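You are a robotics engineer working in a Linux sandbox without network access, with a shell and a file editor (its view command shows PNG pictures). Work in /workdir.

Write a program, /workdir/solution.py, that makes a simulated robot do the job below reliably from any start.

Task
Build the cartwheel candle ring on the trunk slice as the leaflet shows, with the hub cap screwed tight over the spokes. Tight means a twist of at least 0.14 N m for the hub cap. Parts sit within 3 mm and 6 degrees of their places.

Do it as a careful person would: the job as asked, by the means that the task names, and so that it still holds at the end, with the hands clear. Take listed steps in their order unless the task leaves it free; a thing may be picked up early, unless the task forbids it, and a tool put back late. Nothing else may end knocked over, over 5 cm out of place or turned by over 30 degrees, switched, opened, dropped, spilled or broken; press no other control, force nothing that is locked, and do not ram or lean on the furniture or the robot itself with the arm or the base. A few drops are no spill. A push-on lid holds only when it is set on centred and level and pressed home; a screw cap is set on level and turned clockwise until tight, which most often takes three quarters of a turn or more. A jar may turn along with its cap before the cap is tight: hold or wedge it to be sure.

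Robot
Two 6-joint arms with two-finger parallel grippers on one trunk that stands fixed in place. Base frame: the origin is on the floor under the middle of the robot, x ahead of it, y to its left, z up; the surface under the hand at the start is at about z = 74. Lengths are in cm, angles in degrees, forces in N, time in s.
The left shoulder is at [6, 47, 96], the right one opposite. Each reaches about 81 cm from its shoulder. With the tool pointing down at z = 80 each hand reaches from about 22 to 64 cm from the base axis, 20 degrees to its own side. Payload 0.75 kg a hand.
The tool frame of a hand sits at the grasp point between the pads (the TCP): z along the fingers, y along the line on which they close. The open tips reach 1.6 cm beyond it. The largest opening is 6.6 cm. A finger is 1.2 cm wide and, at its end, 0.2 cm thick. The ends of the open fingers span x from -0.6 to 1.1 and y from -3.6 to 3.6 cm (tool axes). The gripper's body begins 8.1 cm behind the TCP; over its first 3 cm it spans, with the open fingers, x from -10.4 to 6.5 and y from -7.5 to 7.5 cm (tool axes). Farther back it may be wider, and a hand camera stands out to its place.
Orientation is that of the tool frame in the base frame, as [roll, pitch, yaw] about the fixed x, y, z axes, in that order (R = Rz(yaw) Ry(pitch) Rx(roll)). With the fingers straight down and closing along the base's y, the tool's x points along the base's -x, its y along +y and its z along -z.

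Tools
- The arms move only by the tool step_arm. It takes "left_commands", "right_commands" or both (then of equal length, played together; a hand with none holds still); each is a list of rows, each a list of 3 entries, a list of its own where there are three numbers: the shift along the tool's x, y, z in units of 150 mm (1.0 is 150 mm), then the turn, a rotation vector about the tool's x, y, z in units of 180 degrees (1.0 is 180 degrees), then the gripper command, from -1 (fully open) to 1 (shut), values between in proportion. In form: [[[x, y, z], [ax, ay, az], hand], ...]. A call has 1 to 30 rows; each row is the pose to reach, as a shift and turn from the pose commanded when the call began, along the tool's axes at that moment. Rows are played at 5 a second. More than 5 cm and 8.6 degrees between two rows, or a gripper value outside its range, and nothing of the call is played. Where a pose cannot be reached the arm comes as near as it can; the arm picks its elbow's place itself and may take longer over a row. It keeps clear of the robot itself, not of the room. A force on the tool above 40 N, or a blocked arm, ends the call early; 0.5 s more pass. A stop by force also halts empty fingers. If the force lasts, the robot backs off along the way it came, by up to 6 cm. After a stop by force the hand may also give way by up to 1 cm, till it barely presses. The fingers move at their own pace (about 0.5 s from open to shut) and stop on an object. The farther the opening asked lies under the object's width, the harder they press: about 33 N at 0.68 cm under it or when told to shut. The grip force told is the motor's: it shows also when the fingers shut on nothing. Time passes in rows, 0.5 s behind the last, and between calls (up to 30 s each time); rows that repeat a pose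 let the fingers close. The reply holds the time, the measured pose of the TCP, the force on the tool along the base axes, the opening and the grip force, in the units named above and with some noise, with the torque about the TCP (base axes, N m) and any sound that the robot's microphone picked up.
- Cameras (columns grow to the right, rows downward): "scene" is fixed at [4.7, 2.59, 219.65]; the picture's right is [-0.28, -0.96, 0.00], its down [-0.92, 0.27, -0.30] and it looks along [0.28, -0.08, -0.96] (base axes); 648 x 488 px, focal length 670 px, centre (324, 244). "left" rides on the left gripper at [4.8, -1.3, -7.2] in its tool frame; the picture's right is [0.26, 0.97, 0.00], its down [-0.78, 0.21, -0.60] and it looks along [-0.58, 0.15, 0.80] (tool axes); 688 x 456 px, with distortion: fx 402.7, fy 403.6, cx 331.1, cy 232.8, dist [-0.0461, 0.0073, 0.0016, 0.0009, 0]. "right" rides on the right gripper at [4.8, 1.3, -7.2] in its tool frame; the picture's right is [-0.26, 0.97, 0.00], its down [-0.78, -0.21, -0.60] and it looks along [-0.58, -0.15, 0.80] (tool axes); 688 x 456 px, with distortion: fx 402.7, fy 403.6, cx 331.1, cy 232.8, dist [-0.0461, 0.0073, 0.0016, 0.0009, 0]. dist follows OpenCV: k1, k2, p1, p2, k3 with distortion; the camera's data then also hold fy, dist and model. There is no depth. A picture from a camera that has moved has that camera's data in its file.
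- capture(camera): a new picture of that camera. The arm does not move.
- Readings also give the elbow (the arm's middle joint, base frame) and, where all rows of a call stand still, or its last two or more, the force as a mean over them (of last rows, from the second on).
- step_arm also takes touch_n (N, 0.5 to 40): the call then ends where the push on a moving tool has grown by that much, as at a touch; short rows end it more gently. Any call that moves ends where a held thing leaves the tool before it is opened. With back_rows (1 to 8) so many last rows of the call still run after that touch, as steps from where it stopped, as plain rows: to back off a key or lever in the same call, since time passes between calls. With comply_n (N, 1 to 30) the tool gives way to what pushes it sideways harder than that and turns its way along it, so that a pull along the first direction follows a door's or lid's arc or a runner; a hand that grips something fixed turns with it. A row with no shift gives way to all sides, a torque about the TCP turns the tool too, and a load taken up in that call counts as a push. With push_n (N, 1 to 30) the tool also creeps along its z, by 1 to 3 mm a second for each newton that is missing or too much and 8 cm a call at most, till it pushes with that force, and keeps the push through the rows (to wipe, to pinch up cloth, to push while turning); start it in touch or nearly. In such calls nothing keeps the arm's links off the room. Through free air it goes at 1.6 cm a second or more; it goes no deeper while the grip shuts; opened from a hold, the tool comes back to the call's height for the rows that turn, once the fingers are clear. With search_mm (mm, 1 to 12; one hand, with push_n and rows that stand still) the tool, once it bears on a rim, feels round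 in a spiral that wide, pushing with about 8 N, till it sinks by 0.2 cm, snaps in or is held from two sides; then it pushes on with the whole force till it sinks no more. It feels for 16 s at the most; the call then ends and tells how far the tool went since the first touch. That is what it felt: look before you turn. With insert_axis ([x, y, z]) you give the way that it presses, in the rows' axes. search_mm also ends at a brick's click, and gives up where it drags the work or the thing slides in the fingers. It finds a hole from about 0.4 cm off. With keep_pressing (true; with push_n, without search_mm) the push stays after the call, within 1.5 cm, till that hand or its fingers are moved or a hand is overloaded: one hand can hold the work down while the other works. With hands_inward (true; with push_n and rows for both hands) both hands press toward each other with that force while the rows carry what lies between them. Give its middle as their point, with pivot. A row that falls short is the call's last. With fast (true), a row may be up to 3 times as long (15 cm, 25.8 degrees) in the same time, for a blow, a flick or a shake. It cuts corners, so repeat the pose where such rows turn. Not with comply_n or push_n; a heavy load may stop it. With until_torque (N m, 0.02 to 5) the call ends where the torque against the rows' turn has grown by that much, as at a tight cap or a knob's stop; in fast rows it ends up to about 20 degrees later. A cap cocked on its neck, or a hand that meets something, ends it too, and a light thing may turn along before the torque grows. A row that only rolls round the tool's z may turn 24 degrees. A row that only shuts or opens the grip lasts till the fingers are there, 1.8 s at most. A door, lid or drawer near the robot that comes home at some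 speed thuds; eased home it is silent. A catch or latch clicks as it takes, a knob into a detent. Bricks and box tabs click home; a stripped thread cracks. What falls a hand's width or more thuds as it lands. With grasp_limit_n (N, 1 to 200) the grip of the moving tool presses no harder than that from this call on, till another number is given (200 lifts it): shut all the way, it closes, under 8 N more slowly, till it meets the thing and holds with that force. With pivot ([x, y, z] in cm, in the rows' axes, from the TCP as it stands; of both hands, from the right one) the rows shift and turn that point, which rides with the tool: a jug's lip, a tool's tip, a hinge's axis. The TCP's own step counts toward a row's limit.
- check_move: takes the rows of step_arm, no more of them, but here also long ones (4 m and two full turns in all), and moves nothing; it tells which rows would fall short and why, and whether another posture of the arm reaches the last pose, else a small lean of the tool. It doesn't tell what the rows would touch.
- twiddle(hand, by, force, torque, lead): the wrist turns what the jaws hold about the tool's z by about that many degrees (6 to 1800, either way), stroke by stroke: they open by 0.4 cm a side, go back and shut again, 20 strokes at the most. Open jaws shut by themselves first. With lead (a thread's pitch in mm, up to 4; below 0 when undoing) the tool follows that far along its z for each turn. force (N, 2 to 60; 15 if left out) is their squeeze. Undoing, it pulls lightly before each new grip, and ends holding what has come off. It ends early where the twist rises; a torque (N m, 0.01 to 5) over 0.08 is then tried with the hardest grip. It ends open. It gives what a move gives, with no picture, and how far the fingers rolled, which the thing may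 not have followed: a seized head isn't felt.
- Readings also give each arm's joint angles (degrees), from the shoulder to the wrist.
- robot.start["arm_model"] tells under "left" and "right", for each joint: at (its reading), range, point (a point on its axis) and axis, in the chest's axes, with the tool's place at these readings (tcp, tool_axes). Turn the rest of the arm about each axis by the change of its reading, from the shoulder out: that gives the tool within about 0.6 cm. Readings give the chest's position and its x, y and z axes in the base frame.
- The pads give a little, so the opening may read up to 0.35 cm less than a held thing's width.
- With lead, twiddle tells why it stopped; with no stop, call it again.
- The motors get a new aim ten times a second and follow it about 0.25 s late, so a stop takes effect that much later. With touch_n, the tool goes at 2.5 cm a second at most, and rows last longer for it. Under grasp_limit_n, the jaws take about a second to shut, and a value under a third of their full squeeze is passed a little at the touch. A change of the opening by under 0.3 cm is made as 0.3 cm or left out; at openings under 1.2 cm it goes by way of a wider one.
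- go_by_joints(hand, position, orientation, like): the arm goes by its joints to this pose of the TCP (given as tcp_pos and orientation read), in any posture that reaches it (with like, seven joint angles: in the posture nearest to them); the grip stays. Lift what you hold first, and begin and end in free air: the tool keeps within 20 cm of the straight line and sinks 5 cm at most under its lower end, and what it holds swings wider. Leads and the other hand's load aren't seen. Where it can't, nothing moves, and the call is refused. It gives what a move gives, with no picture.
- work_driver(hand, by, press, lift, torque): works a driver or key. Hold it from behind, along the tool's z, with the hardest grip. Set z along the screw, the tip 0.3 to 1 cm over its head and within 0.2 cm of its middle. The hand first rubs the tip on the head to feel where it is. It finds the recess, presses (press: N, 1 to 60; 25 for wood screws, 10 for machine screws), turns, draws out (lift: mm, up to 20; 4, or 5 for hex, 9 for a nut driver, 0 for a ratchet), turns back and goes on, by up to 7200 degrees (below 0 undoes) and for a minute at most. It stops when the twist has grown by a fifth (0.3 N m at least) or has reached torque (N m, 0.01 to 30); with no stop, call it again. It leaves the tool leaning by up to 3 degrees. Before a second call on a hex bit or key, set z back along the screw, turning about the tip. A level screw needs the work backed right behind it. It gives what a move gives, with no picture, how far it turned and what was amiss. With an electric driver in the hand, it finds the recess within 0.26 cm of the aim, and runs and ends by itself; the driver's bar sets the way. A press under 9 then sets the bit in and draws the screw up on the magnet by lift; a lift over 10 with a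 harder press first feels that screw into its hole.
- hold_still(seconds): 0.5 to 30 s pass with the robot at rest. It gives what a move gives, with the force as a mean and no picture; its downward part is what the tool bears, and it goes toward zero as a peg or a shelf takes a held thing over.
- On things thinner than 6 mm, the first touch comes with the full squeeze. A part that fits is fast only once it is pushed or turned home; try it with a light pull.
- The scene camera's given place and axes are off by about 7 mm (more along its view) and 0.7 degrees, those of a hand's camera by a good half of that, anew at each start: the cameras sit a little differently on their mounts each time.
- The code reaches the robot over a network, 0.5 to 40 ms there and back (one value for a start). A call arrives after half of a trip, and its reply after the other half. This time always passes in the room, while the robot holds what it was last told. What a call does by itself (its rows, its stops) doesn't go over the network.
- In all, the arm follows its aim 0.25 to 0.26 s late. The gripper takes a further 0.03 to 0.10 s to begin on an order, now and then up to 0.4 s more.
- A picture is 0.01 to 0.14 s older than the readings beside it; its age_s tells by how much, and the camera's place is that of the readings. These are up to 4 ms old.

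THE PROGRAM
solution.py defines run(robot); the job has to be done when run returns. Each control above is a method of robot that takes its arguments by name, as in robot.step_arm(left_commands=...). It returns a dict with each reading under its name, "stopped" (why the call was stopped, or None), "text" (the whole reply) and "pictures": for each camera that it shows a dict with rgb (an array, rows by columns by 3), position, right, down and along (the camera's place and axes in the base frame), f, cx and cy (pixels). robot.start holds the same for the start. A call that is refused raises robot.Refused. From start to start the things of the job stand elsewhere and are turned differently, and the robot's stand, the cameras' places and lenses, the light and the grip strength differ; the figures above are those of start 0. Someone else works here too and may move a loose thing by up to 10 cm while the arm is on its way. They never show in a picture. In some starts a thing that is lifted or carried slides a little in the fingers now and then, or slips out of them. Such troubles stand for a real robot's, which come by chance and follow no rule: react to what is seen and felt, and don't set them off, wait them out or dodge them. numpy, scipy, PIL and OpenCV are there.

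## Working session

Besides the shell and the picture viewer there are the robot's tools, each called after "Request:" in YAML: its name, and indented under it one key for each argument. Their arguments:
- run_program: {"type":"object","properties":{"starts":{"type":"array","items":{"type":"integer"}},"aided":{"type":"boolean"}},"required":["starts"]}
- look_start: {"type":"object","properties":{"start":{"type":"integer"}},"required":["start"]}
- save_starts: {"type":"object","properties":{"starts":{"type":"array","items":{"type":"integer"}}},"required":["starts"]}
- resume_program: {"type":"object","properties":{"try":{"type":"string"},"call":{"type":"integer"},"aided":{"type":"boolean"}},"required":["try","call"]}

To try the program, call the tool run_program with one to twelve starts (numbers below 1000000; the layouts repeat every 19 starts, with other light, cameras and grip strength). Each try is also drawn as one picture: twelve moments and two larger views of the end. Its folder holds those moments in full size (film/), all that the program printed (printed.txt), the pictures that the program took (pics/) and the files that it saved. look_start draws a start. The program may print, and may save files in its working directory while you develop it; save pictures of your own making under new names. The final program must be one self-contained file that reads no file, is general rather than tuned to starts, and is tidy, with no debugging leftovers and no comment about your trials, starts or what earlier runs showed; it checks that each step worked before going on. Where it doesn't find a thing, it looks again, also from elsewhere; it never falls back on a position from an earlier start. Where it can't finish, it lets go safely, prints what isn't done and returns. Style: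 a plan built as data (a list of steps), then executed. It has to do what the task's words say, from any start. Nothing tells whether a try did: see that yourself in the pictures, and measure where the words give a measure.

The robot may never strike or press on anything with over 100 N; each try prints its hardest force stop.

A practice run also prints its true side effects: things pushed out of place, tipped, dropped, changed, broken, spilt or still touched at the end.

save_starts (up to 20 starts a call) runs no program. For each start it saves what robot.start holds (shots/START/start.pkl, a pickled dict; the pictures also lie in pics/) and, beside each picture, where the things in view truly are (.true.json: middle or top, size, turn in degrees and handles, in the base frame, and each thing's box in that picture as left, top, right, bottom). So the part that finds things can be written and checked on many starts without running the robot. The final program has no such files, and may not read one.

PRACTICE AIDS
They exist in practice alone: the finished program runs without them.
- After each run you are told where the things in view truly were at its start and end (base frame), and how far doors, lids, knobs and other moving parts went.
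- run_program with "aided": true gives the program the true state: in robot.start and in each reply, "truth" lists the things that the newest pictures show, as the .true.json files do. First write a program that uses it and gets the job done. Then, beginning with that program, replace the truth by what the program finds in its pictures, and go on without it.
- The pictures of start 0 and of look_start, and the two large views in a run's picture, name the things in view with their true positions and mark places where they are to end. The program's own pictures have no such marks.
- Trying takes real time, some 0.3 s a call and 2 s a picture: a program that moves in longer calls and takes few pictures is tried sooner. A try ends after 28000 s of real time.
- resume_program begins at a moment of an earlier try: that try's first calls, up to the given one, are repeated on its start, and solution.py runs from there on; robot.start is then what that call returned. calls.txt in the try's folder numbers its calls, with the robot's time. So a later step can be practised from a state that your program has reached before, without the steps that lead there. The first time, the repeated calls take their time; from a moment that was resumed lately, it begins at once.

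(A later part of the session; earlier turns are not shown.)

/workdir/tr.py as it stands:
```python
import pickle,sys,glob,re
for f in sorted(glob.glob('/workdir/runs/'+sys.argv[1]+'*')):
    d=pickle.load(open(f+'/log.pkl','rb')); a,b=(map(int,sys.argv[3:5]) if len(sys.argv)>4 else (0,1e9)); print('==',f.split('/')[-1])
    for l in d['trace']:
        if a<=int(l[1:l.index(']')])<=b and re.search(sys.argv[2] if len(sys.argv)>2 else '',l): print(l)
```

Request:
resume_program:
  try: "019_start2"
  call: 394

```text
start 2: the program ran to its end; ended at 821 s after 171 calls; force stops 0; side effects: none; picture: runs/022_start2/film.png
truly, at the start (base frame, cm): trunk slice middle [38.0, 6.3, 77.5], turned 178.0 degrees; rim piece middle [27.4, 41.2, 76.0], turned -176.0 degrees; red candle middle [26.6, -20.2, 77.6], turned 134.0 degrees; rim piece middle [38.5, 39.5, 76.0], turned -3.0 degrees; red candle middle [51.0, -33.3, 77.6], turned -99.0 degrees; rim piece middle [53.8, 36.2, 76.0], turned -19.0 degrees; red candle middle [34.1, -28.7, 77.6], turned 142.0 degrees; wheel spoke middle [39.5, -13.8, 74.6], turned 9.0 degrees; wheel spoke middle [40.6, -36.2, 74.6], turned -168.0 degrees; wheel spoke middle [52.3, -14.7, 74.6], turned 151.0 degrees; wheel spoke middle [62.8, -37.7, 74.6], turned -122.0 degrees; wheel spoke middle [41.1, -23.7, 74.6], turned -16.0 degrees; wheel spoke middle [54.3, -28.4, 74.6], turned 168.0 degrees; hub cap middle [27.5, -46.0, 75.3], turned 6.0 degrees; leaflet middle [74.6, 10.3, 87.3], turned -87.0 degrees
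truly, at the end (base frame, cm): trunk slice middle [34.9, -0.2, 77.5], turned 179.0 degrees; rim piece middle [26.9, 4.7, 79.4], turned 149.0 degrees; red candle middle [26.6, -20.2, 77.6], turned 134.0 degrees; rim piece middle [43.0, 4.3, 79.4], turned 29.0 degrees; red candle middle [51.0, -33.3, 77.6], turned -99.0 degrees; rim piece middle [34.7, -9.5, 79.4], turned -91.0 degrees; red candle middle [34.1, -28.7, 77.6], turned 142.0 degrees; wheel spoke middle [31.4, -5.9, 79.0], turned 59.0 degrees; wheel spoke middle [38.4, 5.6, 79.0], turned -121.0 degrees; wheel spoke middle [28.1, 0.0, 79.0], turned 178.0 degrees; wheel spoke middle [41.7, -0.3, 79.0], turned 179.0 degrees; wheel spoke middle [38.1, -6.2, 79.0], turned 119.0 degrees; wheel spoke middle [31.6, 5.8, 79.0], turned 119.0 degrees; hub cap middle [34.9, -0.2, 81.0], turned 68.0 degrees
320 3.18 9.3 0.06/0.4 0.06/0.6 0.07/0.6 0.07/0.6 0.12/0.5 0.04/0.4 0.02/0.7 0.07/0.6 0.06/0.5 0.05/0.7
640 3.08 9.5 0.05/0.6 0.07/0.7 0.08/0.5 0.10/0.7 0.06/0.7 0.01/0.5 0.03/0.6 0.02/0.7 0.07/0.6 0.05/0.5
960 3.11 10.0 0.01/0.5 0.05/0.7 0.05/0.6 0.06/0.6 0.08/0.7 0.06/0.5 0.06/0.7 0.10/0.7 0.06/0.8 0.05/0.8
1280 3.08 9.9 0.07/0.7 0.09/0.9 0.08/0.8 0.06/0.7 0.06/0.8 0.09/0.8 0.01/0.6 0.06/0.5 0.02/0.5 0.04/0.5
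1600 3.15 10.1 0.02/0.8 0.03/0.6 0.06/0.4 0.05/0.8 0.02/0.6 0.08/0.7 0.07/0.9 0.03/0.6 0.14/0.7 0.08/0.7
1920 3.08 9.5 0.07/0.7 0.07/0.9 0.06/0.7 0.05/0.6 0.04/0.7 0.09/0.7 0.03/0.6 0.02/0.2 0.08/0.5 0.05/0.7
2240 3.18 9.8 0.12/0.7 0.04/0.6 0.04/0.7 0.08/0.7 0.07/0.9 0.07/0.5 0.07/0.6 0.06/0.8 0.07/0.8 0.06/0.7
   [559] STOP stopped in row 5 (right hand): the held thing left the tool; the commanded pose is now the measured one
2560 0.03 0.8 0.02/0.7 0.10/0.4 0.08/0.8 0.06/0.7 0.03/0.7 0.21/1.6 0.19/1.7 0.17/1.0 0.00/0.0 0.08/0.8
the candle ring is built
calls 565 pics 15 simt 821 real 628 cpu 4
```

```bash
cd /workdir && python3 tr.py 022 | cut -c1-120
```

```text
== 022_start2
[394] checkpoint hub cap 9 t 0
[394] pick hub cap right [ 28. -46.] tilt 0 cost 2.6 open 5.2 
[402]     settled (0.03 0.03 0.08|-0.2 -0.0 -0.5)
[405]  insert at 56
[410]     gap 0.05 0.16 1.87 F 2
[412]     gap -0.32 0.18 1.36 F 0
[414]     gap -0.18 0.09 1.25 F 0
[415]     gap -0.05 -0.01 0.90 F 1
[416]     gap -0.05 -0.01 0.90 F 1
[417]     gap 0.10 -0.05 0.35 F 11
[421]  seated False (0.00 0.00 0.00|-0.0 -0.0 -0.0) score 0.00/0
[439]  seated False (0.00 0.00 -0.00|0.0 -0.0 0.0) score 0.00/0
[457]  seated False (0.00 0.00 0.00|-0.0 0.0 0.0) score 0.00/0
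[475]  seated False (-0.00 0.00 -0.00|0.0 -0.0 -0.0) score 0.00/0
[493]  seated False (0.00 0.00 0.00|-0.0 0.0 0.0) score 0.00/0
[511]  seated False (0.00 0.00 0.00|-0.0 -0.0 -0.0) score 0.00/0
[529]  seated False (0.00 0.00 -0.00|0.0 0.0 -0.0) score 0.00/0
[547]  seated False (0.00 0.00 0.00|-0.0 0.0 0.0) score 0.00/0
[565]   wheel True (0.39 -0.39 -0.07|-0.1 -0.0 -0.1) score 0.39/362
[565] wheel at [ 35.01   0.04  77.34 -60.79]
[565]  seated True (-0.02 -0.01 -0.09|-0.1 -0.2 -0.0) score 0.38/27
```

```bash
cd /workdir && ls && wc -l src/*.py
```

```text
__pycache__
build.py
capan.py
dev.py
devrun.py
e1.py
ed.py
err.py
err2.py
exp1.py
geo_finger.py
geo_finger2.py
geo_parts.py
geo_slice.py
hooks.py
kin.py
kinsim.py
layouts.py
loadtest.py
ov.py
pics
prog.py
rp.py
runs
shots
solution.py
spgeo.py
spgeo2.py
src
start0
stock2.py
stocktest.py
tile.py
tint.py
tmp
tq.py
tr.py
views.py
vis0.py
zoom.py
  111 src/a_geometry.py
  280 src/b_shapes.py
  211 src/c_vision.py
  205 src/d_arm.py
  296 src/e_bench.py
  153 src/f_planning.py
  277 src/g_handling.py
   22 src/z_run.py
 1555 total
```

```bash
cd /workdir && cat src/a_geometry.py src/b_shapes.py
```

```text
"""Builds the cartwheel candle ring on the trunk slice, in the order of the leaflet.

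Every part is found in the pictures of the hand cameras, by its colour, and then measured by
fitting a model of its edges. Pictures of the slice also calibrate the arms, so that a held part
can be brought over its seat to a fraction of a millimetre.

Lengths are in cm and angles in degrees, but for the radians in twists. Poses are 4 x 4 matrices.
"""
import itertools
from collections import namedtuple

import cv2
import numpy as np
from scipy import ndimage
from scipy.spatial import ConvexHull
from scipy.spatial.transform import Rotation

inv, norm = np.linalg.inv, np.linalg.norm


class Failure(Exception):
    """A step, or one attempt at it, did not work."""


# ---------------------------------------------------------------------------- geometry

def rx(angle):
    c, s = np.cos(np.radians(angle)), np.sin(np.radians(angle))
    return np.array([[1, 0, 0], [0, c, -s], [0, s, c]])


def ry(angle):
    c, s = np.cos(np.radians(angle)), np.sin(np.radians(angle))
    return np.array([[c, 0, s], [0, 1, 0], [-s, 0, c]])


def rz(angle):
    c, s = np.cos(np.radians(angle)), np.sin(np.radians(angle))
    return np.array([[c, -s, 0], [s, c, 0], [0, 0, 1]])


def frame(axes=np.eye(3), origin=(0, 0, 0)):
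    pose = np.eye(4)
    pose[:3, :3], pose[:3, 3] = axes, origin
    return pose


def shift(x=0.0, y=0.0, z=0.0):
    return frame(origin=(x, y, z))


def move(pose, points):
    return points @ pose[:3, :3].T + pose[:3, 3]


def twist(step):
    """The pose of a shift (first three numbers) and a rotation vector (last three)."""
    return frame(Rotation.from_rotvec(step[3:]).as_matrix(), step[:3])


def untwist(pose):
    return np.r_[pose[:3, 3], Rotation.from_matrix(pose[:3, :3]).as_rotvec()]


def adjoint(pose):
    """The matrix that turns a twist in a pose's frame into the same motion in the outer frame."""
    axes = pose[:3, :3]
    return np.block([[axes, np.cross(pose[:3, 3], axes.T).T], [np.zeros((3, 3)), axes]])


def spread(across, up, tilt, turn):
    """The covariance of a twist that is so uncertain in x and y, in z, about x and y, about z."""
    return np.diag(np.r_[across, across, up, np.radians([tilt, tilt, turn])] ** 2)


def bearing(vector):
    return np.degrees(np.arctan2(vector[1], vector[0]))


def wrap(angle, period=360):
    return (angle + period / 2) % period - period / 2


def lean_of(pose):
    """The angle between a pose's z axis and the vertical."""
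    return np.degrees(np.arccos(np.clip(pose[2, 2], -1, 1)))


def levelled(pose):
    return frame(rz(bearing(pose[:, 0])), pose[:3, 3])


def downward(yaw, tilt=0.0):
    """Tool axes with the camera looking along yaw; a negative tilt points the fingers that way."""
    return rz(yaw) @ np.diag([-1.0, 1.0, -1.0]) @ ry(tilt)


def attitude_of(tool):
    """The yaw and tilt of a tool pose."""
    return bearing(tool[:, 1]) - 90, bearing([-tool[2, 2], tool[2, 0]])


def lattice(*axes):
    return np.array(list(itertools.product(*axes)), float)


def circle(radius, count, first=0.0, last=360.0):
    angles = np.radians(first + (last - first) * (np.arange(count) + 0.5) / count)
    return radius * np.c_[np.cos(angles), np.sin(angles)]


# ---------------------------------------------------------------------------- shapes
# An edge sample is a row of a point, a tangent, and what lies on the right of the tangent.

ANY, DARKER, BRIGHTER, BLUER = range(4)
CONTRASTS = np.array([[0, 0, 0], [-1, -1, -1], [1, 1, 1], [-1, -1, 2]])
PIN_CIRCLE, CUP_CIRCLE, SLOT_WIDTH, SLOT_FLOOR, WHEEL_HEIGHT = 11.83, 11.9, 1.28, 1.0, 2.25


def line(start, end, count, contrast=ANY):
    start, end = np.array(start, float), np.array(end, float)
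    along = (np.arange(count)[:, None] + 1) / (count + 1)
    tangent = np.tile((end - start) / norm(end - start), (count, 1))
    return np.c_[start + along * (end - start), tangent, np.full(count, contrast)]


def arc(radius, z, count, first=0.0, last=360.0, centre=(0, 0), contrast=ANY):
    unit = circle(1, count, first, last)
    tangent = np.c_[-unit[:, 1], unit[:, 0], np.zeros(count)] * np.sign(last - first)
    return np.c_[centre + radius * unit, np.full(count, z), tangent, np.full(count, contrast)]


def flanks(radius, bottom, top, count, eye, centre=(0, 0), contrast=ANY):
    """The two outlines of an upright cylinder as seen from the eye."""
    sight = eye[:2] - centre
    half = np.degrees(np.arccos(radius / max(norm(sight), radius)))
    left, right = [centre + radius * rz(bearing(sight) + side * half)[:2, 0] for side in (1, -1)]
    return np.vstack([line([*left, bottom], [*left, top], count, contrast),
                      line([*right, top], [*right, bottom], count, contrast)])


def placed(pose, edges):
    return np.c_[move(pose, edges[:, :3]), edges[:, 3:6] @ pose[:3, :3].T, edges[:, 6]]


def slot_edges(mouth, end):
    """The edges of a spoke's slot, which runs along x from a round face of radius mouth."""
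    y = SLOT_WIDTH / 2
    x = np.sqrt(mouth ** 2 - y ** 2)
    return np.vstack([line(start, stop, count)
                      for z, count in ((WHEEL_HEIGHT, 5), (SLOT_FLOOR, 2))
                      for start, stop in (([x, -y, z], [end, -y, z]), ([end, -y, z], [end, y, z]),
                                          ([end, y, z], [x, y, z]))])


def polar(points, centre=0.0):
    x, y, z = points[..., 0] - centre, points[..., 1], points[..., 2]
    return np.hypot(x, y), np.degrees(np.arctan2(y, x)), z


def common(*distances):
    """The signed distance, roughly, from what several solids have in common."""
    return np.maximum.reduce(np.broadcast_arrays(*distances))


def at_heights(points, *heights):
    return np.vstack([np.c_[points, np.full(len(points), z)] for z in heights])


class Shape:
    """A rigid thing, with its origin on its underside.

    edges(eye) are its edge samples and distance(points) is negative inside it. In a picture its
    core points have its colour and its ring points show the table; turns are the yaws to try.
    Its feet are the points that have to meet their places in its seat.
    """
    name = colour = core = ring = None
    height = radius = 0.0
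    turns, feet = (0,), np.zeros((1, 3))

    def outline(self):
        return self.edges(np.array([30.0, 0, 30]))[::2, :3]


class Slice(Shape):
    """The trunk slice with its hub, stud and pins; its origin is the middle of its top."""
    name, colour, height, radius = 'trunk slice', 'cream', 0.0, 15.5
    thickness, hub, slot_end, stud, stud_top = 3.5, 3.385, 1.66, 0.32, 3.5
    core = at_heights(np.vstack([circle(12.5, 24), circle(7, 12)]), 0)
    ring = circle(19, 30)
    pins = [PIN_CIRCLE * rz(30 + 120 * k + side)[:2, 0] for k in range(3) for side in (-12, 12)]

    def __init__(self):
        sector = np.vstack([arc(self.hub, WHEEL_HEIGHT, 5, 14, 46), slot_edges(self.hub, self.slot_end),
                            arc(self.hub, 0, 4, 0, 60, contrast=BRIGHTER)])
        self.fixed = np.vstack([arc(15, 0, 120, contrast=DARKER), arc(self.stud, self.stud_top, 8)]
                               + [placed(frame(rz(60 * k)), sector) for k in range(6)]
                               + [arc(0.39, 0, 8, centre=pin, contrast=BRIGHTER) for pin in self.pins]
                               + [arc(0.17, 1.71, 6, centre=pin) for pin in self.pins])

    def edges(self, eye):
        return np.vstack([self.fixed, flanks(self.stud, 2.45, 3.3, 3, eye)]
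                         + [flanks(0.39, 0.1, 0.9, 3, eye, pin, BRIGHTER) for pin in self.pins])

    def distance(self, points):
        r, angle, z = polar(points)
        to_slot, to_pin = np.radians(wrap(angle, 60)), np.radians(abs(wrap(angle - 30, 120)) - 12)
        slot = common(abs(r * np.sin(to_slot)) - SLOT_WIDTH / 2, self.slot_end - r * np.cos(to_slot),
                      SLOT_FLOOR - z)
        pin = np.hypot(r * np.cos(to_pin) - PIN_CIRCLE, r * np.sin(to_pin))
        return np.minimum.reduce([common(r - self.radius, z), common(r - self.hub, z - WHEEL_HEIGHT, -slot),
                                  common(r - self.stud, z - self.stud_top),
                                  common(pin - np.interp(z, [1, 1.71], [0.39, 0.17]), z - 1.71)])


class Rim(Shape):
    """A third of the rim; its origin is under its candle cup and its x points outward."""
    name, colour, height, radius = 'rim piece', 'brown', WHEEL_HEIGHT, 12.7
    outer, inner, half, notch_end, cup, bore, cup_top = 13.465, 10.3, 59.3, 11.92, 1.485, 1.21, 4.02
    turns, feet = range(0, 360, 5), at_heights(circle(PIN_CIRCLE, 2, -96, 96) - [CUP_CIRCLE, 0], 0)
    core = at_heights(np.vstack([circle(r, 5, side * 12, side * 57) for r in (11, 12.7) for side in (1, -1)])
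                      - [CUP_CIRCLE, 0], 0.3, 2)
    ring = np.vstack([circle(14.5, 12, -62, 62), circle(9.3, 10, -62, 62), circle(11.9, 2, -130, 130)]) \
        - [CUP_CIRCLE, 0]

    def __init__(self):
        top, outer, inner, half = WHEEL_HEIGHT, self.outer, self.inner, self.half
        end = np.vstack([line([inner, 0, top], [outer, 0, top], 8), line([inner, 0, 0], [outer, 0, 0], 5)]
                        + [line([r, 0, 0], [r, 0, top], 4) for r in (inner, outer)])
        edges = [arc(outer, top, 50, -half, half), arc(outer, 0, 30, -half, half),
                 arc(inner, 0, 30, -half, half), arc(inner, top, 16, -26, 26)]
        for side in (1, -1):
            edges += [arc(inner, top, 8, side * 34, side * half), placed(frame(rz(side * half)), end),
                      placed(frame(rz(side * 30)), slot_edges(inner, self.notch_end)),
                      arc(0.42, top, 12, centre=PIN_CIRCLE * rz(side * 48)[:2, 0])]
        self.fixed = np.vstack([placed(shift(-CUP_CIRCLE), np.vstack(edges)), arc(self.cup, top, 16),
                                arc(self.cup, self.cup_top, 24), arc(self.bore, self.cup_top, 16)])

    def edges(self, eye):
        return np.vstack([self.fixed, flanks(self.cup, WHEEL_HEIGHT, self.cup_top, 4, eye)])

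    def distance(self, points):
        r, angle, z = polar(points, -CUP_CIRCLE)
        to_notch, to_cup = np.radians(abs(angle) - 30), polar(points)[0]
        notch = common(abs(r * np.sin(to_notch)) - SLOT_WIDTH / 2, r * np.cos(to_notch) - self.notch_end,
                       SLOT_FLOOR - z)
        body = common(r - self.outer, self.inner - r, r * np.radians(abs(angle) - self.half),
                      z - WHEEL_HEIGHT, -z, -notch)
        return np.minimum(body, common(to_cup - self.cup, self.bore - to_cup, z - self.cup_top, -z))


class Spoke(Shape):
    """A square bar along x. Its edges are bevelled, so that only its silhouette shows sharply."""
    name, colour, height, radius = 'spoke', 'orange', 1.2, 5.1
    size, bevel = np.array([10.1, 1.2, 1.2]), 0.12
    turns, feet = range(0, 180, 5), lattice([-4.6, 4.6], [0], [0])
    core = at_heights(lattice(np.linspace(-4.5, 4.5, 9), [0]), 0.2, 1)
    ring = np.vstack([lattice(np.linspace(-4.5, 4.5, 5), [-1.3, 1.3]), lattice([-5.8, 5.8], [-0.3, 0.3])])

    def __init__(self):
        self.hull = ConvexHull([signs * (self.size / 2 - self.bevel * (1 - axis)) + [0, 0, self.height / 2]
                                for signs in lattice(*[(-1, 1)] * 3) for axis in np.eye(3)])

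    def edges(self, eye):
        facing, lines = self.hull.equations @ [*eye, 1] > 0, [np.zeros((0, 7))]
        for face, k in np.argwhere(facing[:, None] & ~facing[self.hull.neighbors]):
            start, end = self.hull.points[np.delete(self.hull.simplices[face], k)]
            if np.cross(start - eye, end - eye) @ ([0, 0, self.height / 2] - eye) > 0:
                start, end = end, start
            length = norm(end - start)
            lines += [line(start, end, 40 if length > 5 else 10, BLUER)] * int(length > 0.5)
        return np.vstack(lines)

    def outline(self):
        return at_heights(lattice(np.linspace(-1, 1, 11), [-1, 1]) * self.size[:2] / 2, 0, self.height)

    def distance(self, points):
        return (abs(points - [0, 0, self.height / 2]) - self.size / 2 + self.bevel / 2).max(-1)


class Turned(Shape):
    """A stack of cylinders about z, each given as (radius, bottom, top)."""
    stack = ()

    def edges(self, eye):
        return np.vstack([edges for radius, bottom, top in self.stack
                          for edges in (arc(radius, bottom, 20), arc(radius, top, 20),
                                        flanks(radius, bottom, top, int(2 + 2 * (top - bottom)), eye))])

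    def distance(self, points):
        r, _, z = polar(points)
        return np.minimum.reduce([common(r - radius, bottom - z, z - top) for radius, bottom, top in self.stack])


class Cap(Turned):
    name, colour, height, radius = 'hub cap', 'grey', 2.2, 2.8
    stack = (2.8, 0, 0.45), (1.6, 0.45, 2.2)
    core = at_heights(np.vstack([circle(2.2, 12), circle(1, 4)]), 0.3)
    ring = circle(3.6, 16)


class Candle(Turned):
    name, colour, height, radius = 'candle', 'red', 7.2, 1.1
    stack = (1.1, 0, 6.6),
    core = at_heights(circle(0.5, 4), 0.3, 2.2, 4.2, 6.2)
    ring = circle(1.9, 12)


class Leaflet(Shape):
    """The folded card; its x points from its printed face to its back."""
    name, colour, height, radius = 'leaflet', 'cream', 0.0, 23.5
    depth, width, ridge = 9.65, 21.0, 26.5
    turns = range(-24, 25, 3)
    core = np.array([[9.65 * (z / 26.5 - 1), y, z] for z in (0.8, 2.2) for y in np.linspace(-20, 20, 13)])
    ring = np.vstack([lattice([-11], np.linspace(-20, 20, 9)), lattice([-9, -8], [-23, 23])])

    def edges(self, eye):
        left, right = [[[-self.depth, y, 0], [0, y, self.ridge]] for y in (self.width, -self.width)]
        return np.vstack([line(right[0], left[0], 40), line(*left, 30), line(*right, 30)])

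    def distance(self, points):
        x, y, z = np.moveaxis(points, -1, 0)
        face = (abs(x) * self.ridge + (z - self.ridge) * self.depth) / np.hypot(self.ridge, self.depth)
        return common(face, abs(y) - self.width, z - self.ridge)


class Fingers(Shape):
    """The two fingers at an opening, in the tool frame."""

    def __init__(self, opening):
        self.sides = [frame(np.diag([1, side, 1]), (0, side * opening / 2, 0)) for side in (1, -1)]

    def edges(self, eye):
        one = np.vstack([line([0.75, 0.162, 1.6], [1.422, 1.744, -1.9], 20),
                         line([-0.25, 0, 1.6], [-2.434, 0.6, -4.4], 30), line([0.7, 0, 1.6], [-0.2, 0, 1.6], 8)])
        return np.vstack([placed(side, one) for side in self.sides])

    def distance(self, points):
        return np.ones(points.shape[:-1])

    def hulls(self):
        """Convex pieces that cover the fingers in the hand's own picture."""
        blade = np.array([[0.75, 0, 1.6], [0.75, 0.16, 1.6], [-0.25, 0, 1.6], [-0.25, 0.16, 1.6],
                          [1.75, 0.5, -3.6], [1.75, 2.5, -3.6], [-3.5, 0.9, -7.4], [-3.5, 2.6, -7.4],
                          [1.75, 0.9, -7.4], [1.75, 2.6, -7.4]])
        knuckle = np.array([[1.6 + x, y, z - 4.6] for x, z in circle(1.2, 8) for y in (0.6, 2.6)])
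        return [move(side, piece) for side in self.sides for piece in (blade, knuckle)]

    def balls(self):
        """Balls (x, y, z, radius) that stand for the whole gripper in tests for room."""
        finger = [[x, 0.1 + 0.27 * back, 1.5 - back, 0.1 + 0.18 * back]
                  for back in (0, 0.4, 0.9, 1.5, 2.2, 3, 4, 5.2, 6.5, 8)
                  for x in np.linspace(-0.15 - 0.18 * back, 0.65 + 0.02 * back, 3)]
        fingers = [np.c_[move(side, np.array(finger)[:, :3]), np.array(finger)[:, 3]] for side in self.sides]
        return np.vstack(fingers + [GRIPPER_BODY])


PINCH = np.array([0.25, 0, 1.25])
GRIPPER_BODY = np.vstack([lattice(np.linspace(-9.2, 5.3, 9), np.linspace(-6.3, 6.3, 8), [-9.3], [1.8]),
                          lattice([-7.4, -2, 3.5], [-4.5, 0, 4.5], [-12], [3]),
                          lattice([5.8], [-2, 0, 2], [-8.3], [2.3]), lattice([0], [0], [-16, -20], [5])])


class Wheel(Shape):
    """The slice with the parts that sit on it, as (shape, pose on the slice)."""
    radius = Slice.radius

    def __init__(self, seated):
        self.pieces = [(SLICE, np.eye(4))] + list(seated)

    def edges(self, eye):
        return np.vstack([placed(pose, shape.edges(move(inv(pose), eye))) for shape, pose in self.pieces])

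    def distance(self, points):
        return distance_from(self.pieces, points, 1.5)


def distance_from(pieces, points, far):
    """The signed distance of points from the nearest of some (shape, pose), up to far."""
    nearest = np.full(points.shape[:-1], float(far))
    for shape, pose in pieces:
        local = move(inv(pose), points)
        near = np.hypot(local[..., 0], local[..., 1]) < shape.radius + far
        if near.any():
            nearest[near] = np.minimum(nearest[near], shape.distance(local[near]))
    return nearest


SLICE, RIM, SPOKE, CAP, CANDLE, LEAFLET = Slice(), Rim(), Spoke(), Cap(), Candle(), Leaflet()
```

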